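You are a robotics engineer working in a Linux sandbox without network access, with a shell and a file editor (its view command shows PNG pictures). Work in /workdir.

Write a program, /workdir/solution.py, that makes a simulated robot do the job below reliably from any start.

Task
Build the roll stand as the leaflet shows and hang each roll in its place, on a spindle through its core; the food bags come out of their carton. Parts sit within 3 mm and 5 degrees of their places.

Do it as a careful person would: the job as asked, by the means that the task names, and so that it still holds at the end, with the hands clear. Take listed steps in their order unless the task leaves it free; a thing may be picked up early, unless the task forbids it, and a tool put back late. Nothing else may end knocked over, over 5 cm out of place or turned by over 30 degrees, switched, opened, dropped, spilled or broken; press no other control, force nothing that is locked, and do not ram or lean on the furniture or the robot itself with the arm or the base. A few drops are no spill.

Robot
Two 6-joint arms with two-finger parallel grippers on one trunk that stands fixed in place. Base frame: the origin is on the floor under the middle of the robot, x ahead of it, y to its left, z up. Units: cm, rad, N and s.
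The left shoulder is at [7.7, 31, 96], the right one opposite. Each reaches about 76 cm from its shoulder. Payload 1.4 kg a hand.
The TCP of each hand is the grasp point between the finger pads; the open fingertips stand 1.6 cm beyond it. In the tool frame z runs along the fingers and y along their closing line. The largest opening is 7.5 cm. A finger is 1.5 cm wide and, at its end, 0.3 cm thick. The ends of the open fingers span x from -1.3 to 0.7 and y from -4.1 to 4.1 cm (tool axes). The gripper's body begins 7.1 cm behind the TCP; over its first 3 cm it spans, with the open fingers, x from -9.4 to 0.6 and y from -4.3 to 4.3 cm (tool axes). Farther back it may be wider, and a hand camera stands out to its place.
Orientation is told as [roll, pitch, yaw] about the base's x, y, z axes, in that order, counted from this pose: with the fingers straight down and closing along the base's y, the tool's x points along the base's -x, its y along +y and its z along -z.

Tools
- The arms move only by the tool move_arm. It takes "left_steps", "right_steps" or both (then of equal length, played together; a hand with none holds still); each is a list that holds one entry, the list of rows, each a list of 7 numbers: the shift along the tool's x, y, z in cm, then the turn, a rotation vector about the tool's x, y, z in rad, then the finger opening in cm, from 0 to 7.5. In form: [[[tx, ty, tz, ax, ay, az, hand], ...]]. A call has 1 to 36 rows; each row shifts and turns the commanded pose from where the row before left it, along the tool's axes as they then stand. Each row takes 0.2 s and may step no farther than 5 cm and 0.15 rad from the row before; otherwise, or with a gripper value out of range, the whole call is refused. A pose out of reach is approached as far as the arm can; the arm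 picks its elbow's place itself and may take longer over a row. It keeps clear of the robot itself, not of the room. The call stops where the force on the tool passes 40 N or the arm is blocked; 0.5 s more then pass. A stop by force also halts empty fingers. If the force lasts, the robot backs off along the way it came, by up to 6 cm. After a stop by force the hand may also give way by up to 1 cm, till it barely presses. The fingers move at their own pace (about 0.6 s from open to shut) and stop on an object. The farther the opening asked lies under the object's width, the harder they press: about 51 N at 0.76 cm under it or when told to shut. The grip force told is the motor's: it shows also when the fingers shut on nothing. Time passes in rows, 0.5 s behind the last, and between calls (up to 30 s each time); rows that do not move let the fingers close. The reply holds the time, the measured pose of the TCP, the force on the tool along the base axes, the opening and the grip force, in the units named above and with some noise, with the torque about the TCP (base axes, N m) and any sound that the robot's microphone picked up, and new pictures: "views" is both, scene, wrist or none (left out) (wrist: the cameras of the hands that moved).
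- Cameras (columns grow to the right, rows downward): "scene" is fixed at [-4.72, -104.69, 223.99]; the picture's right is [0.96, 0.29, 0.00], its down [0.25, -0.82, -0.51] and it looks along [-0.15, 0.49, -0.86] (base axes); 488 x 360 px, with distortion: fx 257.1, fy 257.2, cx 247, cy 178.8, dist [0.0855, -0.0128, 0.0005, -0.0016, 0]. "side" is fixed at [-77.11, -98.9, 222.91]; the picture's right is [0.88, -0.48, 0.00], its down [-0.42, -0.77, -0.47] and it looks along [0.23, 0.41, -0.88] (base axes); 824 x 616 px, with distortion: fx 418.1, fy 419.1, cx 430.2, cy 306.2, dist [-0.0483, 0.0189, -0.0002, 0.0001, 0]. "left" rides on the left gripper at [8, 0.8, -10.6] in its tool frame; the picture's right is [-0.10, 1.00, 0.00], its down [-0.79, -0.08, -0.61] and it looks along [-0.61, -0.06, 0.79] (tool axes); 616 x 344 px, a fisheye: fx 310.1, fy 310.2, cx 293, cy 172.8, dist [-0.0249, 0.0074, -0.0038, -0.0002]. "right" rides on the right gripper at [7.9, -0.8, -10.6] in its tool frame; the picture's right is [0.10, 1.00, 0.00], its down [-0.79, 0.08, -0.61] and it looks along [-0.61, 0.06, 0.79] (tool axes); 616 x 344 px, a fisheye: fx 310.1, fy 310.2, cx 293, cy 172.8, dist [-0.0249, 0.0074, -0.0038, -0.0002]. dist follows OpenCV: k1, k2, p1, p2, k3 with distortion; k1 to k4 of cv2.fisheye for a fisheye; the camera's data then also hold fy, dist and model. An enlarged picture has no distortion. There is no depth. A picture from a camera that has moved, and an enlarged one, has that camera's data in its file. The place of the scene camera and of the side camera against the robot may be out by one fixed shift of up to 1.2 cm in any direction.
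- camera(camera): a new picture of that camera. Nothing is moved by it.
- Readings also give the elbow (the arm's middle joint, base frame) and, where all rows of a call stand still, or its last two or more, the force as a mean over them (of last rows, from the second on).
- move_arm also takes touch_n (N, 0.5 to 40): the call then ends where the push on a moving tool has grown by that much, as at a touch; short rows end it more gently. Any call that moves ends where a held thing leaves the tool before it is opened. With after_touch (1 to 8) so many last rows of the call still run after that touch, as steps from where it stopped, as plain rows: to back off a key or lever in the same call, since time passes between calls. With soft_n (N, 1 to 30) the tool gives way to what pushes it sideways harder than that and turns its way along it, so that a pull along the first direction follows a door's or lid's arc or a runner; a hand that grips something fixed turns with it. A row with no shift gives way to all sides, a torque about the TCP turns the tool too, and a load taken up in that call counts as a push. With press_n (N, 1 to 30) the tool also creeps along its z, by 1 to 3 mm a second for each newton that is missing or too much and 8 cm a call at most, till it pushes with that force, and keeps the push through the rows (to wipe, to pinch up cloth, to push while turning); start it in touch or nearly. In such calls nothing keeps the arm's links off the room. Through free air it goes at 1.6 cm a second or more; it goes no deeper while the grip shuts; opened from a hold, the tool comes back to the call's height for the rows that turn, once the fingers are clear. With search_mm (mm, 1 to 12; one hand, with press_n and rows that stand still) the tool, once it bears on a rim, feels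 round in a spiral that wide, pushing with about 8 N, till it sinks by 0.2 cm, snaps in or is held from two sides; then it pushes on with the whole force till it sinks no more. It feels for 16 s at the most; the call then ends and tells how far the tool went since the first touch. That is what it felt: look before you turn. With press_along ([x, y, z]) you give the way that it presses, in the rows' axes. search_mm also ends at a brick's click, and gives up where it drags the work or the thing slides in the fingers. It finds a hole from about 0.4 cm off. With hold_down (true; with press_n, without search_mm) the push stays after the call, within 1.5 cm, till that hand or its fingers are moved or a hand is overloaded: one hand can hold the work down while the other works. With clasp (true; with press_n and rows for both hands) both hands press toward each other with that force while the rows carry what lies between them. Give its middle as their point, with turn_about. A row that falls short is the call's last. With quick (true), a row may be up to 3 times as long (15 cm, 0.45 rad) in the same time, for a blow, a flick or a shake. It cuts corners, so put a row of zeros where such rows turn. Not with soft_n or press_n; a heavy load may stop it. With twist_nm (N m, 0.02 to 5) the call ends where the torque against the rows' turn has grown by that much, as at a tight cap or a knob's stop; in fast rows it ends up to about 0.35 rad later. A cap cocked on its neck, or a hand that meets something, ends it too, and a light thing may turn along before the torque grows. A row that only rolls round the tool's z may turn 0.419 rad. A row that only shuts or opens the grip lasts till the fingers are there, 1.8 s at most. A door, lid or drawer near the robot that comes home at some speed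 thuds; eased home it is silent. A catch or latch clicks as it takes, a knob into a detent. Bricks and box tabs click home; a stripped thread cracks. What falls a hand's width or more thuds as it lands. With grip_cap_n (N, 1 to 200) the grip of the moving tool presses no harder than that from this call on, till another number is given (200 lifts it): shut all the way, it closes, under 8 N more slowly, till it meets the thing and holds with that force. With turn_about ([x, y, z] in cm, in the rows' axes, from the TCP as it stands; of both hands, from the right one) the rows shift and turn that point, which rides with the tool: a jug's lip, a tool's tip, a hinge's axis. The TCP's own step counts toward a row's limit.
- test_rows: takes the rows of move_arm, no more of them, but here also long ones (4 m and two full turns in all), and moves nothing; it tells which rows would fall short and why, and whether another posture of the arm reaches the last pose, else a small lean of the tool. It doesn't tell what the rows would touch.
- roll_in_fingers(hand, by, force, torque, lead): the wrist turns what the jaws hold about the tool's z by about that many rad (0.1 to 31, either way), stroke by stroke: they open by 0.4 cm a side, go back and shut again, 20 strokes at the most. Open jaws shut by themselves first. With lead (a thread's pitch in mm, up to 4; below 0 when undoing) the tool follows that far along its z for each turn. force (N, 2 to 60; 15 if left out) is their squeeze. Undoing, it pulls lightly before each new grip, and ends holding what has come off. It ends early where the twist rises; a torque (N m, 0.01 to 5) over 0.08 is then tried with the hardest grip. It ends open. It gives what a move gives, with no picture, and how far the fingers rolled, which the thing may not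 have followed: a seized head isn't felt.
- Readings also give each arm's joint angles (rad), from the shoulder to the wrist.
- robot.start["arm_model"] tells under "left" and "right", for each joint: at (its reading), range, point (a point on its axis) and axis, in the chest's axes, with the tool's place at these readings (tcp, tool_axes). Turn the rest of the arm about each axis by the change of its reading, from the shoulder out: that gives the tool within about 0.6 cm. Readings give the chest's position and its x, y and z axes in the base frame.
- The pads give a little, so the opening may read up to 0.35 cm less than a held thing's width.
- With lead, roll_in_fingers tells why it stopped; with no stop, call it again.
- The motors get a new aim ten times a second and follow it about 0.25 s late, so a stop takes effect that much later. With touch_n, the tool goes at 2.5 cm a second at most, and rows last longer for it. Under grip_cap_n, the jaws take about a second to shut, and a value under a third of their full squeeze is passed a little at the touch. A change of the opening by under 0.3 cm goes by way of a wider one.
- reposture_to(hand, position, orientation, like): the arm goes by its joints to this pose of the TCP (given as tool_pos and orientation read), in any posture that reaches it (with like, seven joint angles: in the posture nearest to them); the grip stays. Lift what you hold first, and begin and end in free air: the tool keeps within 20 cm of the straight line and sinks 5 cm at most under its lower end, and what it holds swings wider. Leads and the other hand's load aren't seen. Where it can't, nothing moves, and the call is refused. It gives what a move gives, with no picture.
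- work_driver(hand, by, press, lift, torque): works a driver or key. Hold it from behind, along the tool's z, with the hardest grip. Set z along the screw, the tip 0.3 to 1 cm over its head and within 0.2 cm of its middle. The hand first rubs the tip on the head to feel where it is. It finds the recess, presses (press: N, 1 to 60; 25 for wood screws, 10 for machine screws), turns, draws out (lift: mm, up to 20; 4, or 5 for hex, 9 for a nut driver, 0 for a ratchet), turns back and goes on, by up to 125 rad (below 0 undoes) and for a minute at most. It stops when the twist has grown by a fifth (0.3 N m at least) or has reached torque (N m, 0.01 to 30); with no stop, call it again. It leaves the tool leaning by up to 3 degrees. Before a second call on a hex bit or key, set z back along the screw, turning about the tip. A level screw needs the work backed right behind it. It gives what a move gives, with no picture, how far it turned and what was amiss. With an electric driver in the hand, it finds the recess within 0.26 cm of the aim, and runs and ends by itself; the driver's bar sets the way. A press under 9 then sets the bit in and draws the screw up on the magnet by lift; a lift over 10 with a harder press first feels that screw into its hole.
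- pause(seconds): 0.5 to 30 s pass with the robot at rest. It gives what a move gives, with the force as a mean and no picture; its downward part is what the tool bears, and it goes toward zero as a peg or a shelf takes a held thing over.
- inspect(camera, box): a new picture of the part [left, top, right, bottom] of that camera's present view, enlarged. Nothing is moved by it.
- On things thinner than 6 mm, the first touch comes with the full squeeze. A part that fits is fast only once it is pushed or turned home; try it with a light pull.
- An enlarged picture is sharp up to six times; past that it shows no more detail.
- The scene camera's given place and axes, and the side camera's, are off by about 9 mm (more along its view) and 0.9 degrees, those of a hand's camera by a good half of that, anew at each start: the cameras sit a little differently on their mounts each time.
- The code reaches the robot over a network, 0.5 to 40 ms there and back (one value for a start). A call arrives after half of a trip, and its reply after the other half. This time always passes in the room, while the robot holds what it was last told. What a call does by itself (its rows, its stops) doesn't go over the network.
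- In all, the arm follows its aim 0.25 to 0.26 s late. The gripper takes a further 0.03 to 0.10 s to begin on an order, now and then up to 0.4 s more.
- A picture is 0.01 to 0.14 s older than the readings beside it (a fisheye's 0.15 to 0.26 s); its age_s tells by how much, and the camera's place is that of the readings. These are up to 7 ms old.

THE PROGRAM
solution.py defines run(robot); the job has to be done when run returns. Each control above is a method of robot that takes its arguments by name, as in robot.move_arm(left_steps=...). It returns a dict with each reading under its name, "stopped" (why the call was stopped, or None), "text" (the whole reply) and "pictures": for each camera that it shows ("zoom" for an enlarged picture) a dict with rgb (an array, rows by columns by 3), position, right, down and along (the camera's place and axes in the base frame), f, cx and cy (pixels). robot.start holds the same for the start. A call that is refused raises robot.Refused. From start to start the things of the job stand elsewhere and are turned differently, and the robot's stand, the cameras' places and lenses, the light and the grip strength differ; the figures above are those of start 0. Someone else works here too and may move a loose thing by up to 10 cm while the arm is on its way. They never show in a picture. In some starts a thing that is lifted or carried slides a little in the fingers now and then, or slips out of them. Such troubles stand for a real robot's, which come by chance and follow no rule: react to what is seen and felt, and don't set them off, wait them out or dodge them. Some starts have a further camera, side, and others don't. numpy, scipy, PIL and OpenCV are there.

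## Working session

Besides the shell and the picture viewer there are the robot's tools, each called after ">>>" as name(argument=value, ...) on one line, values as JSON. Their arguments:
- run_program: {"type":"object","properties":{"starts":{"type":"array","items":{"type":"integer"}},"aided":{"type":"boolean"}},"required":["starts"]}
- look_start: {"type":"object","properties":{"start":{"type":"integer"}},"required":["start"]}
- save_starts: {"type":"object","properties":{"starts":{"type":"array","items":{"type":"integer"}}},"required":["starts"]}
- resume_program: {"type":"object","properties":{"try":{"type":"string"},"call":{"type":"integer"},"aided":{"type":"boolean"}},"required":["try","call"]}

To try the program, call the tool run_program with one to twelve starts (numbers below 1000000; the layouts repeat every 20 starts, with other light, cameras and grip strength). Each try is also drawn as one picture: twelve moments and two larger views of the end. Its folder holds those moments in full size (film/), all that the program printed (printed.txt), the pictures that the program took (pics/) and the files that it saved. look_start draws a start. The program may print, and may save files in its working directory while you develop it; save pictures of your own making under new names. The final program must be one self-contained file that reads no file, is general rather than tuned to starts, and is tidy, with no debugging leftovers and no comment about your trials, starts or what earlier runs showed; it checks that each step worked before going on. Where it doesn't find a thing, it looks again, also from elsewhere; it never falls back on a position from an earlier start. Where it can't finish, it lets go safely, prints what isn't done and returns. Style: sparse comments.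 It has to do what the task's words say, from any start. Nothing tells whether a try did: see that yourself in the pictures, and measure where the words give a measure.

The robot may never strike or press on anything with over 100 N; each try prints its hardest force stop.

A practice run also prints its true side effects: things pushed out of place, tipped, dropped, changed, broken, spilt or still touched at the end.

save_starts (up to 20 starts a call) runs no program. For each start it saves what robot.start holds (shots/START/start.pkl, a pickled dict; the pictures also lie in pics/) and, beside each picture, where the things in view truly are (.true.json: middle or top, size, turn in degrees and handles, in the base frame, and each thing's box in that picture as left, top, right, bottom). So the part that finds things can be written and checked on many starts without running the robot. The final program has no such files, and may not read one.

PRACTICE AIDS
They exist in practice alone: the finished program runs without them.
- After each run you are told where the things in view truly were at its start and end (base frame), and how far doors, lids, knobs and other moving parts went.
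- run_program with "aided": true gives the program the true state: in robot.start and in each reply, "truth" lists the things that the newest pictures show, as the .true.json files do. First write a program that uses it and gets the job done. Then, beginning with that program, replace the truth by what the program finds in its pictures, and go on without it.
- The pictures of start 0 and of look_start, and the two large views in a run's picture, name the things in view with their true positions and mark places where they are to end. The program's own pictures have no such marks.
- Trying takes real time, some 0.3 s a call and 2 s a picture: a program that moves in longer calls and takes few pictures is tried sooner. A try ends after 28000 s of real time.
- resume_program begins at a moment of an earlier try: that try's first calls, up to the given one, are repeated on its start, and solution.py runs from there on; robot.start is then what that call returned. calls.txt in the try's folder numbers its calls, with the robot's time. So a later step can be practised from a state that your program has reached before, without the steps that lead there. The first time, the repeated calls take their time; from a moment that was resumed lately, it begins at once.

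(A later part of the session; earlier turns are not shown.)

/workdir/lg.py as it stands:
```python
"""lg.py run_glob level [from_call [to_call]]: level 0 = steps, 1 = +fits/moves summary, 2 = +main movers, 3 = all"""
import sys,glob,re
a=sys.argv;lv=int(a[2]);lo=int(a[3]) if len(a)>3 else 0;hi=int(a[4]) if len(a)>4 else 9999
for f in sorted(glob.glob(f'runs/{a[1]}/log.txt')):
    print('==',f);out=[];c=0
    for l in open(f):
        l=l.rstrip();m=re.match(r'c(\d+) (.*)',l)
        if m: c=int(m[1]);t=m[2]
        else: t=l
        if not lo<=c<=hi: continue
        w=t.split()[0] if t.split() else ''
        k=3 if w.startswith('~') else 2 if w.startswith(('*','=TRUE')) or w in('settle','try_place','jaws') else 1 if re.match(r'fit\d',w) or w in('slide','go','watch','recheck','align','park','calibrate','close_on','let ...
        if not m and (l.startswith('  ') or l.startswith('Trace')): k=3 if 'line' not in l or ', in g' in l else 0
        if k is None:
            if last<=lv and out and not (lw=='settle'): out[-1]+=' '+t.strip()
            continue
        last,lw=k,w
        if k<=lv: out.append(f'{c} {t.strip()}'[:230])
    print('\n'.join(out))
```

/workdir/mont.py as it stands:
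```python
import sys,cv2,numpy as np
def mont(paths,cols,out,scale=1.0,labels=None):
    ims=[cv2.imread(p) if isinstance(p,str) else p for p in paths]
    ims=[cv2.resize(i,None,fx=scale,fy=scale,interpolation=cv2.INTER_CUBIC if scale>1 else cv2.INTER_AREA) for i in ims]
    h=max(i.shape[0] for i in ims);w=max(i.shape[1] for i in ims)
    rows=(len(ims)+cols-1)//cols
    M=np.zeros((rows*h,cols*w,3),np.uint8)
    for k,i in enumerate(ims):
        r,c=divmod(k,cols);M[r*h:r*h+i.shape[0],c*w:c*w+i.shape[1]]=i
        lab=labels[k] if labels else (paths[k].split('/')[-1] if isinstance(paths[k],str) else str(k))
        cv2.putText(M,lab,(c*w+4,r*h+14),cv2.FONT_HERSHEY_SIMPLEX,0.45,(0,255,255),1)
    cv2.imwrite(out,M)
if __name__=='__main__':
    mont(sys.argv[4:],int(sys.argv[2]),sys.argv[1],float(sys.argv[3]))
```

>>> run_program(starts=[1,0,3,4], aided=true)

```text
start 1: the program ran to its end; ended at 973 s after 449 calls; force stops 0; side effects: rs bags is still touched; rs rod3 is still touched; picture: runs/021_start1/film.png
truly, at the start (base frame, cm): roll stand base middle [42.8, 6.2, 76.1], turned -87.0 degrees; slotted side panel middle [40.6, 48.6, 80.9], turned 3.0 degrees; notched tie rail middle [41.0, 41.0, 77.1], turned 3.0 degrees; slotted side panel middle [40.8, 44.8, 80.9], turned 3.0 degrees; notched tie rail middle [41.2, 37.2, 77.1], turned 3.0 degrees; roll spindle middle [41.4, 33.9, 76.5], turned 3.0 degrees; white food bag roll middle [39.4, -34.8, 77.0], turned 3.0 degrees; roll spindle middle [41.5, 30.6, 76.5], turned 3.0 degrees; blue cling film roll middle [44.1, -19.9, 76.5], turned 3.0 degrees; roll spindle middle [41.7, 27.3, 76.5], turned 3.0 degrees; brown baking paper roll middle [43.7, -12.6, 76.9], turned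 3.0 degrees; roll spindle middle [41.9, 24.0, 76.5], turned 3.0 degrees; silver foil roll middle [39.7, -27.4, 76.5], turned 2.0 degrees; green parts board middle [53.3, 6.7, 75.1], turned -87.0 degrees; opened carton middle [45.1, -34.5, 78.3], turned -87.0 degrees
truly, at the end (base frame, cm): roll stand base middle [42.8, 6.2, 76.1], turned -87.0 degrees; slotted side panel middle [42.3, 17.4, 82.4], turned 3.0 degrees; notched tie rail middle [30.6, 5.6, 80.9], turned -87.0 degrees; slotted side panel middle [43.3, -5.0, 82.4], turned 3.0 degrees; notched tie rail middle [55.0, 6.8, 86.3], turned -87.0 degrees; roll spindle middle [40.1, 6.0, 83.0], turned -87.0 degrees; white food bag roll middle [29.7, -42.6, 83.6], turned 23.0 degrees; roll spindle middle [45.7, 6.2, 84.2], turned -87.0 degrees; blue cling film roll middle [40.0, 6.1, 82.3], turned 93.0 degrees; roll spindle middle [51.2, 6.7, 85.4], turned -87.0 degrees; brown baking paper roll middle [45.6, 6.5, 83.5], turned 94.0 degrees; roll spindle middle [41.8, 24.0, 79.4], turned 3.0 degrees; silver foil roll middle [51.3, 6.5, 84.7], turned 93.0 degrees; green parts board middle [53.3, 6.7, 75.1], turned -87.0 degrees; opened carton middle [49.9, -34.5, 78.3], turned -67.0 degrees
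280 the spindle of the brown roll does not settle in its slots
449 no hand can bring the white to its place
xxxxxxx- 449 973.5 1168

start 0: the program ran to its end; ended at 811 s after 351 calls; force stops 0; side effects: rs carton broken; rs rod3 is still touched; rs carton is still touched; picture: runs/021_start0/film.png
truly, at the start (base frame, cm): roll stand base middle [55.5, 0.2, 76.1], turned -90.0 degrees; slotted side panel middle [55.3, 42.7, 80.9], turned 0.0 degrees; notched tie rail middle [55.3, 35.1, 77.1], turned 0.0 degrees; slotted side panel middle [55.3, 38.9, 80.9], turned 0.0 degrees; notched tie rail middle [55.4, 31.3, 77.1], turned 0.0 degrees; roll spindle middle [55.4, 28.0, 76.5], turned 0.0 degrees; white food bag roll middle [50.2, -40.6, 77.0], turned 0.0 degrees; roll spindle middle [55.4, 24.7, 76.5], turned 0.0 degrees; blue cling film roll middle [55.7, -25.9, 76.5], turned 0.0 degrees; roll spindle middle [55.4, 21.4, 76.5], turned 0.0 degrees; brown baking paper roll middle [55.6, -18.6, 76.9], turned 0.0 degrees; roll spindle middle [55.4, 18.1, 76.5], turned 0.0 degrees; silver foil roll middle [55.7, -33.2, 76.5], turned 0.0 degrees; opened carton middle [56.0, -40.5, 78.3], turned -90.0 degrees
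truly, at the end (base frame, cm): roll stand base middle [55.5, 0.2, 76.1], turned -90.0 degrees; slotted side panel middle [55.5, 11.4, 82.4], turned 0.0 degrees; notched tie rail middle [67.8, 0.2, 86.3], turned -90.0 degrees; slotted side panel middle [55.6, -11.0, 82.4], turned 0.0 degrees; notched tie rail middle [43.4, 0.2, 80.9], turned -90.0 degrees; roll spindle middle [52.8, 0.3, 83.0], turned -90.0 degrees; white food bag roll middle [45.5, -21.6, 92.8], turned 73.0 degrees; roll spindle middle [58.4, 0.3, 84.2], turned -90.0 degrees; blue cling film roll middle [52.8, 0.3, 82.3], turned 90.0 degrees; roll spindle middle [63.8, 0.4, 85.4], turned -90.0 degrees; brown baking paper roll middle [58.4, 0.4, 83.5], turned 92.0 degrees; roll spindle middle [52.0, 4.9, 92.7], turned -106.0 degrees; silver foil roll middle [63.8, 0.1, 84.7], turned 90.0 degrees; opened carton middle [46.9, -16.0, 91.7], turned -12.0 degrees; green parts board middle [66.0, 0.2, 75.1], turned -90.0 degrees; roll stand leaflet middle [84.0, -21.7, 88.0], turned -90.0 degrees
329 the carton has gone along with the food bags
351 the spindle does not run into the white roll
xxxxxxx- 351 811.0 1013

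start 3: the program ran to its end; ended at 430 s after 174 calls; force stops 0; side effects: rs rod2 is still touched; rs foil is still touched; picture: runs/021_start3/film.png
truly, at the start (base frame, cm): roll stand base middle [51.7, 2.3, 76.1], turned -88.0 degrees; slotted side panel middle [49.9, 44.8, 80.9], turned 2.0 degrees; notched tie rail middle [50.2, 37.2, 77.1], turned 2.0 degrees; slotted side panel middle [50.1, 41.0, 80.9], turned 2.0 degrees; notched tie rail middle [50.4, 33.4, 77.1], turned 2.0 degrees; roll spindle middle [50.5, 30.1, 76.5], turned 2.0 degrees; white food bag roll middle [48.0, -38.6, 77.0], turned 2.0 degrees; roll spindle middle [50.7, 26.8, 76.5], turned 2.0 degrees; blue cling film roll middle [52.8, -23.7, 76.5], turned 2.0 degrees; roll spindle middle [50.8, 23.5, 76.5], turned 2.0 degrees; brown baking paper roll middle [52.5, -16.4, 76.9], turned 2.0 degrees; roll spindle middle [51.0, 20.2, 76.5], turned 2.0 degrees; silver foil roll middle [53.1, -31.0, 76.5], turned 2.0 degrees; opened carton middle [53.7, -38.3, 78.3], turned -88.0 degrees; green parts board middle [62.2, 2.8, 75.1], turned -88.0 degrees
truly, at the end (base frame, cm): roll stand base middle [51.7, 2.3, 76.1], turned -88.0 degrees; slotted side panel middle [51.3, 13.5, 82.4], turned 2.0 degrees; notched tie rail middle [39.6, 1.7, 80.9], turned -88.0 degrees; slotted side panel middle [52.2, -8.9, 82.4], turned 2.0 degrees; notched tie rail middle [64.0, 2.9, 86.3], turned -88.0 degrees; roll spindle middle [50.5, 30.1, 76.5], turned 2.0 degrees; white food bag roll middle [48.0, -38.6, 77.0], turned 2.0 degrees; roll spindle middle [50.7, 26.8, 76.5], turned 2.0 degrees; blue cling film roll middle [52.8, -23.7, 76.5], turned 2.0 degrees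; roll spindle middle [41.6, -8.3, 102.4], turned -66.0 degrees; brown baking paper roll middle [52.5, -16.4, 76.9], turned 2.0 degrees; roll spindle middle [51.0, 20.2, 76.5], turned 2.0 degrees; silver foil roll middle [33.7, -11.0, 94.9], turned 98.0 degrees; opened carton middle [53.7, -38.3, 78.3], turned -88.0 degrees; green parts board middle [62.2, 2.8, 75.1], turned -88.0 degrees
170 the silver roll and its spindle do not show in the hands
174 the silver roll and its spindle do not show in the hands
xxxx---- 174 429.8 535

start 4: the program ran to its end; ended at 721 s after 325 calls; force stops 0; side effects: none; picture: runs/021_start4/film.png
truly, at the start (base frame, cm): roll stand base middle [43.3, -1.3, 76.1], turned -88.0 degrees; slotted side panel middle [41.5, 41.1, 80.9], turned 2.0 degrees; notched tie rail middle [41.9, 33.5, 77.1], turned 2.0 degrees; slotted side panel middle [41.7, 37.3, 80.9], turned 2.0 degrees; notched tie rail middle [42.0, 29.7, 77.1], turned 2.0 degrees; roll spindle middle [42.1, 26.4, 76.5], turned 2.0 degrees; white food bag roll middle [36.2, -50.4, 75.5], turned 171.0 degrees; roll spindle middle [42.3, 23.1, 76.5], turned 2.0 degrees; blue cling film roll middle [44.3, -27.4, 76.5], turned 2.0 degrees; roll spindle middle [42.4, 19.8, 76.5], turned 2.0 degrees; brown baking paper roll middle [44.0, -20.1, 76.9], turned 2.0 degrees; roll spindle middle [42.5, 16.5, 76.5], turned 2.0 degrees; silver foil roll middle [44.6, -34.7, 76.5], turned 2.0 degrees; opened carton middle [45.1, -42.0, 78.3], turned -88.0 degrees; green parts board middle [53.8, -0.9, 75.1], turned -88.0 degrees
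truly, at the end (base frame, cm): roll stand base middle [43.3, -1.3, 76.1], turned -88.0 degrees; slotted side panel middle [42.9, 9.9, 82.4], turned 2.0 degrees; notched tie rail middle [31.1, -1.8, 80.9], turned -88.0 degrees; slotted side panel middle [43.8, -12.5, 82.4], turned 2.0 degrees; notched tie rail middle [55.5, -0.8, 86.3], turned -88.0 degrees; roll spindle middle [46.0, -1.2, 84.2], turned -88.0 degrees; white food bag roll middle [36.2, -50.4, 75.5], turned 171.0 degrees; roll spindle middle [42.1, 23.1, 76.5], turned 2.0 degrees; blue cling film roll middle [40.4, -1.5, 82.2], turned 92.0 degrees; roll spindle middle [51.7, -0.9, 85.4], turned -88.0 degrees; brown baking paper roll middle [46.1, -1.1, 83.5], turned 92.0 degrees; roll spindle middle [40.4, -1.4, 83.0], turned -88.0 degrees; silver foil roll middle [51.7, -1.0, 84.7], turned 92.0 degrees; green parts board middle [53.8, -0.9, 75.1], turned -88.0 degrees; roll stand leaflet middle [72.5, -22.2, 88.0], turned -88.0 degrees; opened carton middle [45.1, -42.0, 78.3], turned -88.0 degrees
202 the spindle slipped out of the left hand
ValueError('max() iterable argument is empty')
xxxxxxx- 325 720.7 875
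```

View /workdir/runs/021_start0/film.png

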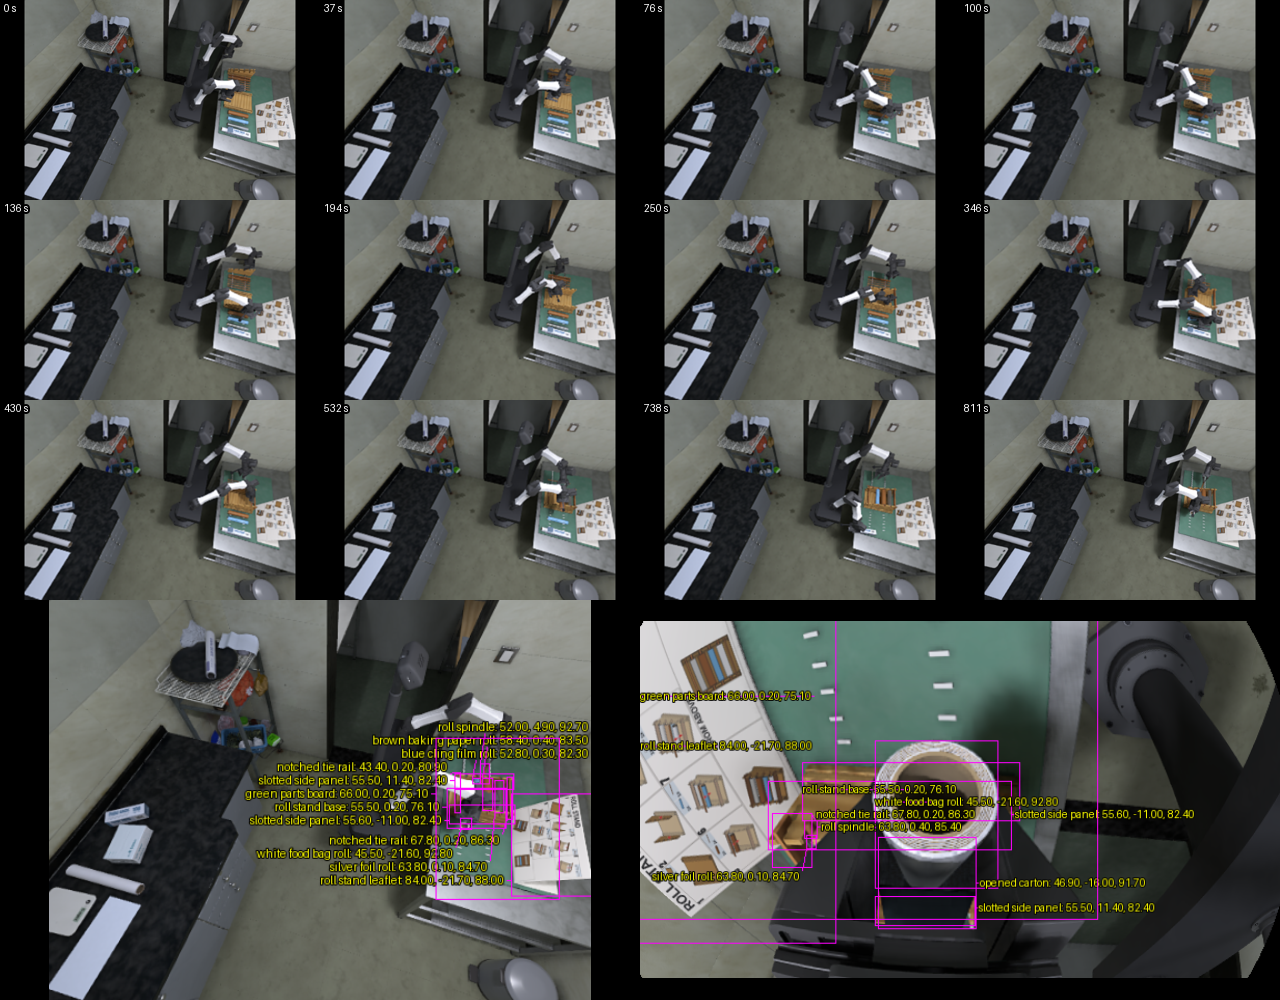

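```bash
cd /workdir && python3 lg.py 021_start0 2 300 352
```

```text
== runs/021_start0/log.txtTraceback (most recent call last):
  File "/workdir/lg.py", line 15, in <module>
    if last<=lv and out and not (lw=='settle'): out[-1]+=' '+t.strip()
       ^^^^
NameError: name 'last' is not defined. Did you mean: 'list'?
```

```bash
cd /workdir && sed -i 's/;out=\[\];c=0/;out=[];c=0;last=9;lw=""/' lg.py && python3 lg.py 021_start0 2 312 352 | cut -c1-170; cat runs/021_start0/printed.txt
```

```text
== runs/021_start0/log.txt
312 fit89 0.3s 173:0.89
312 *right (-0.01,-0.04,0.03|0.1,-0.1,0) sd (0.08,0.07,0.07|0.1,0.1,0.1)
312 *carton (-0.13,-0.01,-0.1|0.2,1.1,-0.3) sd (0.07,0.06,0.06|0.6,0.5,0.2) 32:0.98 7:1.00
312 =TRUE carton (2.3,-41.2,7.1) tilt 0 err (-0.1,0,-0.2|-0.4)
312 settle right (57.2,-40.8,78.7|-180,12,-170) 0.30
313 slide right (57.2,-40.8,77.6|-180,12,-170) {'free': False, 'touch_n': 22} ->  off (-0.08,-0.14,0.1|0,0,-0.3) F -12,4,-1 w 5.28
314 RELEASE carton (2.39,-41.29,0|0,0,6.5) F -12,4,-1
314 let_go right board
315 jaws right 7.50 {'grip_cap_n': 200} -> w 7.48
316 slide right (57.2,-40.9,83.4|-180,13,-170) {'touch_n': 22} ->  off (0.1,-0.07,0.63|-0.2,-0.6,0.1) F 2,0,-1 w 7.48
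317 take right white (-8.2,0,0.3|180,11,180)
317 jaws right 7.50 -> w 7.48
318 go right (45.3,-43,83.4|-180,12,-171) ->  off (0.09,-0.25,0.07|0,-0.1,0) F -4,2,-1 w 7.48
319 settle right (45.3,-43,82.4|-180,12,-171) 0.50
320 confirm right white
320 recheck . .
321 fit90 0.7s 417:0.85
321 *right (-0.02,-0.04,-0.04|0.1,0,-0.1) sd (0.04,0.04,0.06|0.1,0.1,0.1)
321 *white (0.04,0,0.05|0,-0.2,0.1) sd (0.08,0.09,0.1|0,0.4,0.6) 42:0.97 28:0.98
321 =TRUE white (-3.3,-41.7,2.3) tilt 0 err (-0.1,-0.1,0.2|-0.4)
321 =TRUE carton (2.4,-41.1,3.6) tilt 0 err (-0.4,0,0.1|-0.1) -> True -> True
321 jaws right 7.50 -> w 7.48
322 settle right (45.1,-42.8,81.6|-180,12,-170) 0.25
323 slide right (45.1,-42.8,77.6|-180,12,-170) {'touch_n': 22} ->  off (-0.1,-0.04,-0.01|0.3,0.2,-0.2) F 0,0,1 w 7.48
324 settle right (45.1,-42.8,77.4|-180,12,-170) 0.20 5 {'way': '.'}
325 jaws right 0 {'grip_cap_n': 35}
326 reply None ['heard: crack'] -> w 4.09
326 slide right (45.1,-42.6,77.5|-180,12,-170) (29.4,-45.5,77.3|-180,11,-170) {'pace': '0.80'} ->  off (0.42,0.04,-0.11|-0.2,-0.9,0) F 2,0,0 w 4.09
327 watch left . {'span': '.'}
327 go left (38.1,-17.3,92.7|159,7,57) ->  off (-0.01,0.19,0.16|0,0.3,0) F -3,5,-2 w 4.66
328 recheck . .
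329 fit91 0.8s 207:0.40 360:0.88
329 *left (0.1,0.01,0.07|0.1,0.2,0) sd (0.08,0.07,0.09|0.1,0.2,0.1)
329 *right (0.08,-0.01,0|-0.1,0.1,0) sd (0.06,0.09,0.07|0.1,0.1,0.1)
329 *carton (0.61,-0.31,0|0,0,1.2) sd (0.13,0.17,0.06|0.2,0.2,0.7) 136:0.19 35:0.15
329 =TRUE carton (-13,-42.7,3.7) tilt 1 err (15.7,1.4,0|1.1)
329 fit92 0.8s 202:0.40 359:0.88
329 *left (0.01,0.1,-0.03|-0.2,0,0) sd (0.09,0.07,0.09|0.2,0.2,0.1)
329 *right (0.01,0.03,0.03|-0.1,0.1,0) sd (0.06,0.08,0.06|0.1,0.1,0.1)
329 *carton (1.63,-0.88,-0.02|-0.1,0,1.4) sd (0.14,0.28,0.15|0.5,0.5,1) 130:0.24 28:0.26
329 =TRUE carton (-13,-42.7,3.7) tilt 1 err (16.7,0.9,0|1.3) -> False
329 !! unpack the carton has gone along with the food bags
329 !! load the carton has gone along with the food bags
329 Traceback (most recent call last):
329 File "solution.py", line 2200, in run
329 File "solution.py", line 2067, in step
329 File "solution.py", line 2027, in load
329 File "solution.py", line 2017, in unpack
329 <run_path>.Trouble: the carton has gone along with the food bags
329 
329 STEP t=745
329 load white
329 take left spindle (-12.3,0.1,0.4|-158,38,-166)
329 jaws left 7.50 -> w 7.47
330 go left (41,19.1,81.2|-158,38,-163) ->  off (-0.12,0.17,-0.17|0.2,-0.1,0.2) F 0,0,4 w 7.47
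331 settle left (41,18.9,80.2|-158,38,-163) 0.50
332 confirm left spindle
332 recheck . .
333 fit93 0.8s 535:0.91
333 *left (0.01,0.11,-0.11|0,0,0) sd (0.03,0.06,0.05|0.1,0.1,0.1)
333 *spindle (-0.14,0.06,-0.02|0,-0.1,-0.1) sd (0.22,0.09,0.1|0,0.5,0.4) 36:1.00 12:1.00
333 =TRUE spindle (0,17.9,1.8) tilt 15 err (-0.1,0.1,0|0.2) -> True -> True
333 jaws left 2.20 -> w 2.19
334 settle left (40.9,18.7,79.4|-158,38,-163) 0.25
335 slide left (40.9,17.9,77|-158,38,-163) {'touch_n': 22} ->  off (-0.07,0.06,-0.03|0.1,0.3,-0.2) F 0,0,2 w 2.19
336 settle left (40.9,17.9,76.8|-158,38,-163) 0.20 5 {'way': '.'}
336 jaws left 0 {'grip_cap_n': 200} -> w 1.08
337 lift left
337 slide left (40.9,17.8,80|-157,38,-162) {'touch_n': 30} ->  off (-0.12,0.05,-0.13|0,0.2,0) F 0,0,0 w 1.08
338 thread white spindle
338 line_up white (-12.3,0,0.6|-180,40,-180) 26.10
338 go left (53.1,20.2,95.9|159,38,67) ->  off (0.1,0.19,0.05|0.2,-0.1,0.5) F -10,-2,-3 w 1.08
339 go right (44.8,-27.8,95.5|-164,11,-97) ->  off (-0.87,-1.08,-0.54|-1.7,2.4,-1.1) F -7,-2,-4 w 4.09
340 show left (51.2,9.1,93.9|161,41,67)
340 go left (38.4,-3.6,86.6|161,41,67) ->  off (-0.01,-0.07,-0.1|0.3,0.1,-0.1) F -1,2,-1 w 1.08
341 recheck . .
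342 fit94 0.8s 424:0.73 273:0.89
342 *left (0.14,-0.01,-0.03|-0.1,0.2,-0.1) sd (0.06,0.04,0.06|0.1,0.1,0.1)
342 *right (0.06,-0.07,0.02|0,0.1,0) sd (0.07,0.06,0.06|0.1,0.1,0.1)
342 *spindle (-0.16,0.02,-0.07|0,0.6,0) sd (0.17,0.11,0.13|0,0.7,0.5) 60:0.99 19:0.94
342 *white (0.01,-0.07,-0.15|0,2.1,-0.4) sd (0.07,0.04,0.05|0,0.3,0.2) 76:0.61 57:0.72
342 =TRUE white (-10.1,-21.7,18.6) tilt 20 err (-0.1,0.8,0.9|1.3)
342 =TRUE spindle (-18.8,-15.2,11.5) tilt 16 err (-0.1,0.2,0|-0.7) -> True
342 go left (52.4,16.7,91.5|161,44,67) ->  off (0.14,-0.05,0.3|0.2,-0.9,0.1) F -1,0,1 w 1.08
343 settle left (52.3,16.7,91.6|161,44,67) 0.25 22
348 fit95 1.1s 565:0.83 223:0.86
348 *left (-0.03,-0.05,-0.03|0.1,0,0) sd (0.05,0.05,0.05|0.1,0.1,0.1)
348 *right (-0.01,-0.01,0.01|0,0,0) sd (0.06,0.06,0.06|0.1,0.1,0.1)
348 *spindle (0,0,0|0,0,0) sd (0.2,0.13,0.21|0,1,0.6) 9:0.89 9:0.89
348 =TRUE white (-10.1,-21.6,18.6) tilt 21 err (0,0.8,1.1|1.3)
348 =TRUE spindle (-3.9,4.2,17.8) tilt 17 err (0,0.2,0|-0.8)
348 run_in white spindle (0,0,0|0,0,180) 0.00
348 slide left (50.7,7.8,92.2|161,44,67) {'pace': '0.90', 'free': False} ->  off (0.06,-0.04,0.09|-0.4,-0.1,-0.2) F 3,1,1 w 1.08
349 slide left (49,-1,93|161,44,67) {'pace': '0.90', 'free': False} ->  off (0.52,1.66,-0.08|1.2,0.1,1.6) F -3,7,0 w 1.08
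350 slide left (53.2,16.9,90.8|160,45,65) {'pace': '1.00', 'free': False} ->  off (0.04,0.19,-0.07|0,-0.2,0.3) F -4,0,-1 w 1.08
351 !! run_in the spindle does not run into the white roll
351 !! thread the spindle does not run into the white roll
351 !! load the spindle does not run into the white roll
351 Traceback (most recent call last):
351 File "solution.py", line 2200, in run
351 File "solution.py", line 2067, in step
351 File "solution.py", line 2035, in load
351 File "solution.py", line 1906, in thread
351 File "solution.py", line 1887, in run_in
351 <run_path>.Trouble: the spindle does not run into the white roll
351 
329 the carton has gone along with the food bags
351 the spindle does not run into the white roll
xxxxxxx- 351 811.0 1013
```

```bash
cd /workdir && python3 lg.py 021_start1 2 415 449 | cut -c1-170 | grep -v "^4.. \*\(left\|right\)"; ls runs/021_start0/pics | tail -12; python3 mont.py v/a.png 1 1 runs/021_start0/fit090.jpg runs/021_start0/fit091.jpg
```

```text
== runs/021_start1/log.txt
415 slide right (43.8,-34.1,78.1|-180,12,-177) {'touch_n': 22} ->  off (-0.22,-0.15,-0.24|0,0.5,-0.3) F -2,1,1 w 7.46
416 settle right (43.8,-34.1,78|-180,12,-177) 0.20 5 {'way': '.'}
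418 jaws right 0 {'grip_cap_n': 14} -> w 5.25
419 lift right
419 slide right (43.6,-34,80.8|-180,11,-177) {'touch_n': 30} ->  off (-0.23,0.08,-0.7|0.1,0.6,0) F 0,0,-4 w 5.25
420 put_down right (50.6,-33.9,74.7|0,0,24)
420 go right (48.6,-34.8,81.5|180,11,-156) ->  off (-0.08,0.14,0.14|0.2,-0.1,0.1) F 4,-1,-3 w 5.25
422 fit128 0.6s 244:0.88
422 *carton (0.01,0.01,-0.17|-0.1,1,-0.1) sd (0.08,0.06,0.08|0.6,0.6,0.2) 32:0.98 9:0.99
422 =TRUE carton (5.1,-41,7.4) tilt 1 err (-0.1,-0.1,-0.4|0.4)
422 settle right (48.5,-34.8,79.1|180,12,-156) 0.30
423 slide right (48.5,-34.8,78|180,12,-156) {'free': False, 'touch_n': 22} ->  off (0.02,0.03,-0.06|0.1,0,0) F 0,0,-2 w 5.25
424 RELEASE carton (5.21,-40.98,-0.15|0.1,0,20.4) F 0,0,-2
424 let_go right board
425 jaws right 7.50 {'grip_cap_n': 200} -> w 7.46
426 slide right (48.5,-34.8,83|180,12,-157) {'touch_n': 22} ->  off (-0.07,-0.04,0.13|0,-0.2,0.1) F -4,0,-2 w 7.46
427 take right white (-8.2,0,0.3|180,17,180)
427 jaws right 7.50 -> w 7.46
428 go right (37.7,-39.5,83.3|180,17,-156) ->  off (-0.04,0.05,0.24|-0.1,-0.3,-0.3) F 6,-1,0 w 7.46
429 settle right (37.7,-39.5,82.3|180,17,-156) 0.50
430 confirm right white
430 recheck . .
431 fit129 0.7s 423:0.88
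431 *white (-0.03,0.01,0.02|0,-0.6,0) sd (0.09,0.09,0.1|0,0.4,0.6) 45:0.97 30:0.96
431 =TRUE white (-0.2,-42.9,2.3) tilt 0 err (-0.2,-0.2,0|0.2)
431 =TRUE carton (5.1,-41,3.6) tilt 0 err (-0.2,-0.1,-0.2|0.1) -> True -> True
431 jaws right 7.50 -> w 7.46
432 settle right (37.5,-39.6,81.4|180,17,-157) 0.25
433 slide right (37.5,-39.6,77.4|180,17,-157) {'touch_n': 22} ->  off (-0.01,-0.04,-0.14|0.2,0.1,0) F 1,1,2 w 7.46
434 settle right (37.5,-39.6,77.2|180,17,-157) 0.20 5 {'way': '.'}
434 jaws right 0 {'grip_cap_n': 35} -> w 4.01
435 slide right (37.4,-39.5,77.2|180,17,-157) (22.9,-45.9,77|180,17,-157) {'pace': '0.80'} ->  off (-0.09,0.18,-0.17|0.6,0.3,0.1) F 5,-2,-2 w 4.01
436 watch left . {'span': '.'}
436 go left (35.2,-14.5,88.1|-161,-15,-146) ->  off (-0.17,0.44,0.07|0.9,0.6,0.3) F -2,1,0 w 4.69
437 recheck . .
438 fit130 1.0s 461:0.88 170:0.74
438 *carton (0.03,0.39,0.04|0,0,0.8) sd (0.09,0.11,0.06|0.2,0.2,0.4) 137:0.75 35:1.00
438 =TRUE carton (5.1,-41,3.6) tilt 0 err (-0.4,0.2,-0.1|1.0) -> True
438 lift right
438 slide right (22.7,-45.7,83.8|179,17,-157) {'touch_n': 30} ->  off (-0.33,0.17,-0.12|-0.2,0.4,0) F -1,0,-3 w 4.01
439 take left spindle (-6.1,0.3,1.1|-159,33,-169)
439 jaws left 7.50 -> w 7.45
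440 go left (35.9,25.6,80.9|-159,33,-165) ->  off (0.4,-0.23,-0.27|0,0.3,-0.3) F 1,0,2 w 7.45
441 settle left (36,25.3,80|-159,33,-165) 0.50
442 confirm left spindle
442 recheck . .
443 fit131 0.7s 378:0.92
443 *spindle (0,-0.01,-0.01|0,-0.1,-0.2) sd (0.35,0.07,0.1|0,0.5,0.3) 48:1.00 0:0.00
443 =TRUE spindle (0.1,17.9,1.8) tilt 15 err (-0.1,0,0|-0.3) -> True -> True
443 jaws left 3.20 -> w 3.14
444 settle left (36,25.1,79.2|-159,33,-166) 0.25
445 slide left (36,24.7,77.7|-159,33,-166) {'touch_n': 22} ->  off (-0.11,0.05,-0.02|0.1,0.2,0) F 1,1,1 w 3.14
446 settle left (36,24.6,77.6|-159,33,-166) 0.20 5 {'way': '.'}
447 jaws left 0 {'grip_cap_n': 200} -> w 1.04
448 lift left
448 slide left (36.1,24.6,80.7|-159,33,-166) {'touch_n': 30} ->  off (-0.02,0.08,-0.04|0.2,-0.1,0.1) F 2,-1,-4 w 1.04
449 !! load no hand can bring the white to its place
449 Traceback (most recent call last):
449 File "solution.py", line 2200, in run
449 File "solution.py", line 2067, in step
449 File "solution.py", line 2034, in load
449 File "solution.py", line 1655, in fetch
449 <run_path>.Trouble: no hand can bring the white to its place
449 
377_right.json
377_right.png
381_left.json
381_left.png
391_left.json
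391_left.png
391_right.json
391_right.png
397_left.json
397_left.png
397_right.json
397_right.png
```

View /workdir/runs/021_start0/fit091.jpg

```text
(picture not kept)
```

```bash
cd /workdir && python3 lg.py 021_start3 2 152 171 | cut -c1-170 | grep -v "File\|Traceback"; python3 lg.py 021_start4 2 190 203 | cut -c1-170 | grep -v "File\|Traceback"
```

```text
== runs/021_start3/log.txt
152 fit70 0.4s 465:0.88
152 *right (0.01,0.1,0|0,0,-0.1) sd (0.05,0.04,0.04|0.1,0.1,0.1)
152 *silver (0.17,-0.07,0.08|0,-0.2,0.1) sd (0.26,0.04,0.09|0,0.5,0.2) 63:0.77 11:0.37
152 =TRUE silver (6.5,-33.6,1.8) tilt 3 err (-5.1,-0.2,0.4|0.2) -> True -> True
152 jaws right 4.50 -> w 4.48
153 settle right (51.5,-31.7,81.9|180,12,-179) 0.25
154 slide right (51.6,-31.7,77.4|180,12,-179) {'touch_n': 22} ->  off (0.06,-0.09,-0.14|-0.1,0,0.1) F 0,1,3 w 4.48
155 settle right (51.6,-31.7,77.2|180,12,-179) 0.20 5 {'way': '.'}
155 jaws right 0 {'grip_cap_n': 35} -> w 3.5
156 lift right
156 slide right (51.6,-31.7,80.2|180,11,-179) {'touch_n': 30} ->  off (-0.64,0.06,-0.7|0.2,1.5,0) F 1,0,-2 w 3.5
157 take left spindle (-12.3,0,0.4|180,34,180)
157 jaws left 7.50 -> w 7.49
158 go left (38.9,23.2,81.4|-180,34,-179) ->  off (0.47,-0.05,0.2|0.2,0.1,-0.3) F 0,-1,0 w 7.49
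159 settle left (38.9,23.2,80.4|-180,34,-179) 0.50
160 confirm left spindle
160 recheck . .
161 fit71 0.6s 588:0.90
161 *left (-0.04,0.02,0.03|0,0.1,0) sd (0.02,0.02,0.03|0.1,0.1,0.1)
161 *spindle (0.01,-0.02,-0.03|0,-0.1,-0.1) sd (0.19,0.05,0.1|0,0.5,0.3) 46:0.84 14:1.00
161 =TRUE spindle (0,21.2,1.8) tilt 15 err (0,0,0|0.3) -> True -> True
161 jaws left 2.70 -> w 2.71
162 settle left (38.9,23.2,79.6|180,34,-179) 0.25
163 slide left (38.9,23.2,77|180,34,-179) {'touch_n': 22} ->  off (0.04,0.01,-0.04|-0.2,0.5,0.1) F -3,1,3 w 2.71
164 settle left (38.9,23.2,76.9|180,34,-179) 0.20 5 {'way': '.'}
164 jaws left 0 {'grip_cap_n': 200} -> w 1.09
165 lift left
165 slide left (38.9,23.2,80|-180,34,-179) {'touch_n': 30} ->  off (-0.14,-0.12,0.02|0,0.2,-0.2) F 0,0,-2 w 1.09
166 thread silver spindle
166 line_up silver (-12.3,0,0.5|180,34,180) 26.10
166 go left (39.8,21.8,98.6|172,34,78) ->  off (-0.05,0.42,0.03|0.6,-0.2,0) F -3,0,-3 w 1.09
167 go right (34.2,-20.1,98.4|-173,11,-96) ->  off (0.05,-0.28,0.14|-0.1,-0.2,-0.5) F -2,0,-2 w 3.5
168 show left (38.8,11.6,98.7|172,34,77)
168 go left (26.3,0,98.8|172,34,77) ->  off (0.02,-0.05,-0.18|0.6,-0.4,0.4) F 3,-4,2 w 1.09
169 recheck . .
170 fit72 1.0s 345:0.68 600:0.94
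170 *left (0.14,0.14,0.02|-0.1,0.1,0) sd (0.07,0.07,0.09|0.1,0.1,0.1)
170 *right (0.15,-0.05,-0.02|0,0.2,0.2) sd (0.06,0.06,0.07|0.1,0.1,0.1)
170 *spindle (0.03,-0.01,0.18|0,0.3,0) sd (0.27,0.17,0.45|0,2,0.7) 14:0.57 14:0.57
170 *silver (-0.01,0,0.29|0,-0.9,0) sd (0.18,0.05,0.11|0,0.7,0.3) 59:0.47 28:0.52
170 =TRUE silver (-17,-17.8,18.2) tilt 45 err (-1,-3.1,5.2|4.9)
170 =TRUE spindle (-26.3,-13.2,19.5) tilt 20 err (-0.7,-0.6,3.9|-2.3)
170 fit73 0.9s 327:0.73 618:0.92
170 *left (0.02,0.03,0.01|0,0,0) sd (0.06,0.06,0.08|0.1,0.1,0.1)
170 *right (0.02,0,-0.01|0,0,0) sd (0.05,0.05,0.06|0.1,0.1,0.1)
170 *spindle (0.3,-0.05,0.47|0,-0.4,0.1) sd (0.54,0.48,1.19|0,5.2,2.1) 14:0.86 14:0.86
170 *silver (0.45,0.28,0.65|0,-0.6,2.7) sd (0.08,0.04,0.08|0,0.6,0.3) 71:0.45 39:0.56
170 =TRUE silver (-17,-17.8,18.2) tilt 45 err (-1.3,-2.6,5.6|7.7)
170 =TRUE spindle (-26.3,-13.2,19.5) tilt 20 err (-0.8,-0.9,4.1|-2.4) -> False
170 !! thread the silver roll and its spindle do not show in the hands
170 !! load the silver roll and its spindle do not show in the hands
170 <run_path>.Trouble: the silver roll and its spindle do not show in the hands
170 
170 STEP t=417
170 load silver
170 thread silver spindle
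170 line_up silver (-12.3,0,0.5|180,34,180) 26.10
170 go left (23.4,25.1,100.5|146,29,86) ->  off (-0.01,-0.14,0.24|-0.7,-0.3,-0.4) F 1,-1,1 w 1.09
171 go right (33.8,-15.9,100.3|-171,11,-74)
== runs/021_start4/log.txt
190 slide right (40.6,-19.8,77.5|-180,23,-177) {'touch_n': 22} ->  off (-0.04,0,-0.07|0.1,0.2,-0.2) F 0,1,1 w 6.83
191 settle right (40.6,-19.8,77.4|-180,23,-177) 0.20 5 {'way': '.'}
191 jaws right 0 {'grip_cap_n': 35} -> w 4.3
192 lift right
192 slide right (40.4,-19.8,80.3|-180,22,-178) {'touch_n': 30} ->  off (-0.65,-0.16,-0.5|-0.5,1.3,0) F -1,0,-3 w 4.3
193 take left spindle (-6.1,0,0.4|180,34,180)
193 jaws left 7.50 -> w 7.51
194 go left (35.6,23.4,81.4|180,34,-177) ->  off (-0.05,-0.02,0.12|-0.4,0,-0.1) F 2,0,2 w 7.51
195 settle left (35.6,23.4,80.4|180,34,-177) 0.50
196 confirm left spindle
196 recheck . .
197 fit57 0.5s 440:0.93
197 *left (-0.03,0.04,0.03|0,0.1,-0.1) sd (0.03,0.01,0.02|0.1,0.1,0.1)
197 *spindle (0,-0.01,-0.03|0,0,-0.1) sd (0.35,0.03,0.1|0,0.5,0.2) 46:1.00 0:0.00
197 =TRUE spindle (0.1,24.5,1.8) tilt 15 err (-0.1,0,0|0.3) -> True -> True
197 jaws left 2.70 -> w 2.73
198 settle left (35.6,23.4,79.6|180,34,-177) 0.25
199 slide left (35.6,23.4,77|180,34,-177) {'touch_n': 22} ->  off (0.01,0.01,-0.09|0.1,0,-0.1) F 0,0,3 w 2.73
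200 settle left (35.6,23.4,76.9|180,34,-177) 0.20 5 {'way': '.'}
200 jaws left 0 {'grip_cap_n': 200} -> w 1.06
201 lift left
201 slide left (35.6,23.4,79.9|180,35,-177) {'touch_n': 30}
202 !! slide the spindle slipped out of the left hand
202 !! lift the spindle slipped out of the left hand
202 !! load the spindle slipped out of the left hand
202 <run_path>.Trouble: the spindle slipped out of the left hand
202 
202 STEP t=462
202 load brown
202 take left spindle (-6.1,0,0.4|180,34,180)
202 jaws left 7.50 -> w 7.51
203 go left (35.5,26.7,81.4|180,34,-177)
```

View /workdir/runs/021_start3/fit072.jpg

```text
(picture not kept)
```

View /workdir/runs/021_start3/fit070.jpg

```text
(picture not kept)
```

```bash
cd /workdir && python3 lg.py 021_start1 2 246 300 | cut -c1-150 | grep -v "File\|Traceback\|^... \*\(left\|right\|base\)\|settle\|recheck\|TRUE base\|fit[0-9]" | head -90
```

```text
== runs/021_start1/log.txt
246 align right (2.8,0,13.9|0,0,90) 0.30 .
247 *spindle (0.06,0.02,-0.02|0,0.1,0.1) sd (0.07,0.08,0.07|0,0.4,0.4) 20:1.00 12:1.00
247 *brown (0.03,-0.01,-0.02|0,0,0) sd (0.04,0.02,0.03|0,0.2,0.2) 115:0.90 42:0.93
247 =TRUE brown (3.1,0.1,13.6) tilt 6 err (-0.1,0,0.1|-0.0)
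247 =TRUE spindle (3.1,0.3,12.9) tilt 53 err (-0.1,-0.1,0.1|0.1)
250 slide right (46,3.5,84.5|-174,23,-85) {'pace': '0.50', 'free': False} ->  off (0.26,0.2,0.25|0.2,-0.4,0) F 1,1,0 w 4.28
252 *spindle (-0.19,-0.01,0.01|0,0,0) sd (0.08,0.14,0.22|0,1,0.6) 9:0.83 3:1.00
252 *brown (0.04,0,0.01|0,-0.3,0) sd (0.04,0.02,0.04|0,0.3,0.2) 98:0.79 30:0.73
252 =TRUE brown (3.3,0.1,9.8) tilt 6 err (-0.2,-0.1,0|-0.3)
252 =TRUE spindle (3,0,9.5) tilt 44 err (-0.2,0,0|-0.2)
252 *spindle (-0.2,-0.02,-0.01|0,0,-0.1) sd (0.08,0.41,0.6|0,2.5,1.7) 10:0.85 4:1.00
252 *brown (0.06,0,0|0,-0.3,0) sd (0.05,0.02,0.04|0,0.3,0.2) 98:0.80 30:0.79
252 =TRUE brown (3.3,0.1,9.8) tilt 6 err (-0.2,-0.1,0|-0.2)
252 =TRUE spindle (3,0,9.5) tilt 44 err (-0.2,0,0|-0.2)
252 slide right (46.3,3.7,89.1|-173,23,-85) {'pace': '0.60', 'free': False} ->  off (0.21,-0.11,-0.16|-0.1,0.2,-0.2) F -1,-1,-3 w 4.28
253 align right (2.8,0,13.9|0,0,90) 0.30 .
256 *spindle (-0.24,0.01,-0.02|0,0,0) sd (0.09,0.08,0.08|0,0.4,0.4) 16:0.94 10:1.00
256 *brown (-0.04,0.01,0.01|0,0.1,-0.1) sd (0.05,0.02,0.04|0,0.2,0.2) 103:0.89 37:0.86
256 =TRUE brown (3.1,0.1,13.8) tilt 6 err (-0.2,-0.1,0.1|-0.1)
256 =TRUE spindle (3.1,0,13.1) tilt 59 err (-0.2,0,0.1|-0.1)
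258 slide right (46,3.8,84.5|-174,23,-85) {'pace': '0.50', 'free': False} ->  off (0.02,0.15,0.28|-0.1,0.3,0.2) F 0,-2,1 w 4.28
260 *spindle (-0.04,0,0|0,0,0) sd (0.08,0.14,0.22|0,1,0.6) 9:0.82 3:1.00
260 *brown (0.05,0,-0.02|0,-0.2,0) sd (0.05,0.02,0.04|0,0.3,0.2) 96:0.81 28:0.76
260 =TRUE brown (3.1,0.3,9.8) tilt 5 err (-0.2,-0.1,0|-0.2)
260 =TRUE spindle (2.9,0.2,9.5) tilt 44 err (-0.1,-0.1,0|-0.2)
260 *spindle (-0.04,-0.01,-0.01|0,0,0) sd (0.09,0.41,0.6|0,2.5,1.7) 9:0.82 3:1.00
260 *brown (0.08,0,-0.03|0,-0.2,0) sd (0.05,0.02,0.04|0,0.3,0.2) 96:0.81 28:0.84
260 =TRUE brown (3.1,0.3,9.8) tilt 5 err (-0.2,0,0|-0.2)
260 =TRUE spindle (2.9,0.2,9.5) tilt 44 err (-0.1,-0.1,0|-0.2)
260 slide right (46.1,3.9,89.1|-174,23,-85) {'pace': '0.60', 'free': False} ->  off (0.12,-0.02,-0.03|0,0.2,-0.1) F 0,0,-2 w 4.28
261 align right (2.8,0,13.9|0,0,90) 0.30 .
265 *spindle (-0.09,0.04,-0.03|0,0.1,0) sd (0.08,0.08,0.08|0,0.4,0.4) 16:0.95 10:1.00
265 *brown (0.04,-0.01,-0.01|0,0,0) sd (0.05,0.02,0.03|0,0.2,0.2) 111:0.92 39:0.91
265 =TRUE brown (3,0.2,14) tilt 6 err (-0.2,-0.1,0.1|-0.1)
265 =TRUE spindle (2.9,0,13.3) tilt 47 err (-0.1,0,0.1|-0.0)
266 slide right (46,3.8,84.5|-174,23,-85) {'pace': '0.50', 'free': False} ->  off (-0.04,0.09,0.13|0.3,-0.3,0.1) F 2,1,-2 w 4.28
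268 *spindle (-0.02,0,-0.01|0,0,0) sd (0.08,0.14,0.22|0,1,0.6) 9:0.82 3:1.00
268 *brown (0.01,0.01,0|0,-0.2,-0.1) sd (0.05,0.02,0.04|0,0.3,0.2) 95:0.79 27:0.69
268 =TRUE brown (3,0.3,9.6) tilt 6 err (-0.2,-0.1,0.1|-0.2)
268 =TRUE spindle (2.9,0.1,9.5) tilt 45 err (-0.1,0,0|-0.2)
268 *spindle (-0.02,-0.01,-0.01|0,0.1,0) sd (0.09,0.41,0.6|0,2.5,1.7) 9:0.82 3:1.00
268 *brown (0.01,0.01,0|0,-0.2,-0.1) sd (0.05,0.02,0.04|0,0.3,0.2) 95:0.82 27:0.77
268 =TRUE brown (3,0.3,9.6) tilt 6 err (-0.2,-0.1,0.1|-0.2)
268 =TRUE spindle (2.9,0.1,9.5) tilt 45 err (-0.1,0,0|-0.2)
268 slide right (46,3.9,89|-173,23,-85) {'pace': '0.60', 'free': False} ->  off (0.07,0.1,-0.09|0,0.1,-0.1) F -7,-5,-4 w 4.28
269 align right (2.8,0,13.9|0,0,90) 0.30 .
271 *spindle (0.06,0.03,-0.02|0,0.1,0.1) sd (0.08,0.08,0.08|0,0.4,0.4) 17:0.88 10:1.00
271 *brown (-0.01,0,-0.01|0,0,0) sd (0.04,0.02,0.03|0,0.2,0.2) 113:0.90 40:0.92
271 =TRUE brown (2.8,0.2,13.8) tilt 5 err (-0.1,0,0.1|0.0)
271 =TRUE spindle (2.8,0,13.1) tilt 19 err (-0.1,-0.1,0.1|0.1)
275 slide right (46,3.9,84.5|-174,23,-85) {'pace': '0.50', 'free': False} ->  off (-0.07,0.05,0.22|-0.1,-0.1,0.1) F -1,-1,-2 w 4.28
277 *spindle (-0.08,0.06,-0.05|0,0.3,0) sd (0.08,0.09,0.22|0,1,0.5) 8:1.00 3:1.00
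277 *brown (0.07,0,-0.01|0,-0.3,0) sd (0.05,0.02,0.04|0,0.3,0.2) 97:0.80 29:0.70
277 =TRUE brown (3,0.3,9.7) tilt 6 err (-0.2,0,0|-0.0)
277 =TRUE spindle (2.8,0,9.5) tilt 15 err (0,0,0|-0.2)
277 *spindle (-0.09,0.07,0.02|0,0.5,0) sd (0.09,0.22,0.55|0,2.5,1.3) 8:1.00 3:1.00
277 *brown (0.09,0,-0.02|0,-0.4,0.1) sd (0.05,0.02,0.04|0,0.3,0.2) 96:0.84 28:0.84
277 =TRUE brown (3,0.3,9.7) tilt 6 err (-0.2,0,0|0.0)
277 =TRUE spindle (2.8,0,9.5) tilt 15 err (0,0,0.1|-0.1)
277 slide right (46,4,89.1|-174,23,-85) {'pace': '0.60', 'free': False} ->  off (-0.03,-0.14,-0.16|-0.2,0.2,0) F -1,-1,-3 w 4.28
278 align right (2.8,0,13.9|0,0,90) 0.30 .
279 *spindle (-0.16,0.05,-0.04|0,0.1,0) sd (0.08,0.08,0.07|0,0.4,0.4) 20:0.97 11:1.00
279 *brown (0,0.01,0.01|0,0.1,-0.1) sd (0.05,0.02,0.04|0,0.2,0.2) 115:0.91 40:0.92
279 =TRUE brown (2.8,0.3,13.7) tilt 5 err (-0.1,-0.1,0.1|-0.1)
279 =TRUE spindle (2.7,0,13) tilt 13 err (-0.1,0,0.1|-0.1)
279 slide right (45.9,3.9,93.6|-174,23,-85) ->  off (0.05,-0.07,0.15|0.1,-0.4,0.2) F -6,-4,-4 w 4.28
280 
280 STEP t=642
280 load brown
280 hang right brown
280 go right (46.1,3.6,90.1|-174,23,-85) ->  off (0.01,-0.07,-0.18|-0.3,0.2,-0.3) F 8,6,-1 w 4.28
281 watch left . {'span': '.', 'steep': '0.60', 'avoid': '.'}
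281 go left (36.5,15.8,100.3|-173,27,-169) ->  off (-0.25,0.26,-0.19|0.3,0.6,0.3) F 2,1,0 w 4.66
282 align right (2.8,0,13.9|0,0,90) 0.40 .
284 *spindle (-0.06,0.04,-0.02|0,0,0) sd (0.08,0.08,0.08|0,0.4,0.4) 17:0.93 10:1.00
284 *brown (0,-0.01,-0.01|0,0,0) sd (0.04,0.02,0.04|0,0.3,0.2) 103:0.90 44:0.91
284 =TRUE brown (2.9,0.1,13.8) tilt 5 err (-0.2,0,0|-0.1)
284 =TRUE spindle (2.7,-0.1,13.1) tilt 13 err (-0.1,-0.1,0|-0.1)
285 slide right (46,4,84.5|-174,23,-85) {'pace': '0.50', 'free': False} ->  off (0.13,0.26,0.33|0.2,-0.2,0.2) F 0,0,-1 w 4.28
287 *spindle (-0.15,0,0|0,0,0) sd (0.09,0.14,0.23|0,1,0.6) 7:0.71 3:1.00
287 *brown (-0.02,0,0.03|0,0,-0.1) sd (0.05,0.02,0.04|0,0.3,0.2) 98:0.82 30:0.71
287 =TRUE brown (3.1,0.6,9.8) tilt 6 err (-0.2,-0.1,0.1|-0.3)
287 =TRUE spindle (2.9,0.2,9.5) tilt 15 err (-0.1,-0.1,0|-0.3)
287 *spindle (-0.15,0,-0.01|0,0,0) sd (0.13,0.42,0.64|0,2.6,1.7) 7:0.71 3:1.00
287 *brown (-0.01,0,0.03|0,0,-0.1) sd (0.05,0.02,0.04|0,0.3,0.2) 101:0.81 33:0.70
287 =TRUE brown (3.1,0.6,9.8) tilt 6 err (-0.2,-0.1,0.1|-0.3)
287 =TRUE spindle (2.9,0.2,9.5) tilt 15 err (-0.1,-0.1,0|-0.3)
287 slide right (46.1,4.3,89.2|-174,23,-85) {'pace': '0.60', 'free': False} ->  off (0.08,0.14,-0.32|0,0,0) F 1,1,-2 w 4.28
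288 align right (2.8,0,13.9|0,0,90) 0.30 .
```

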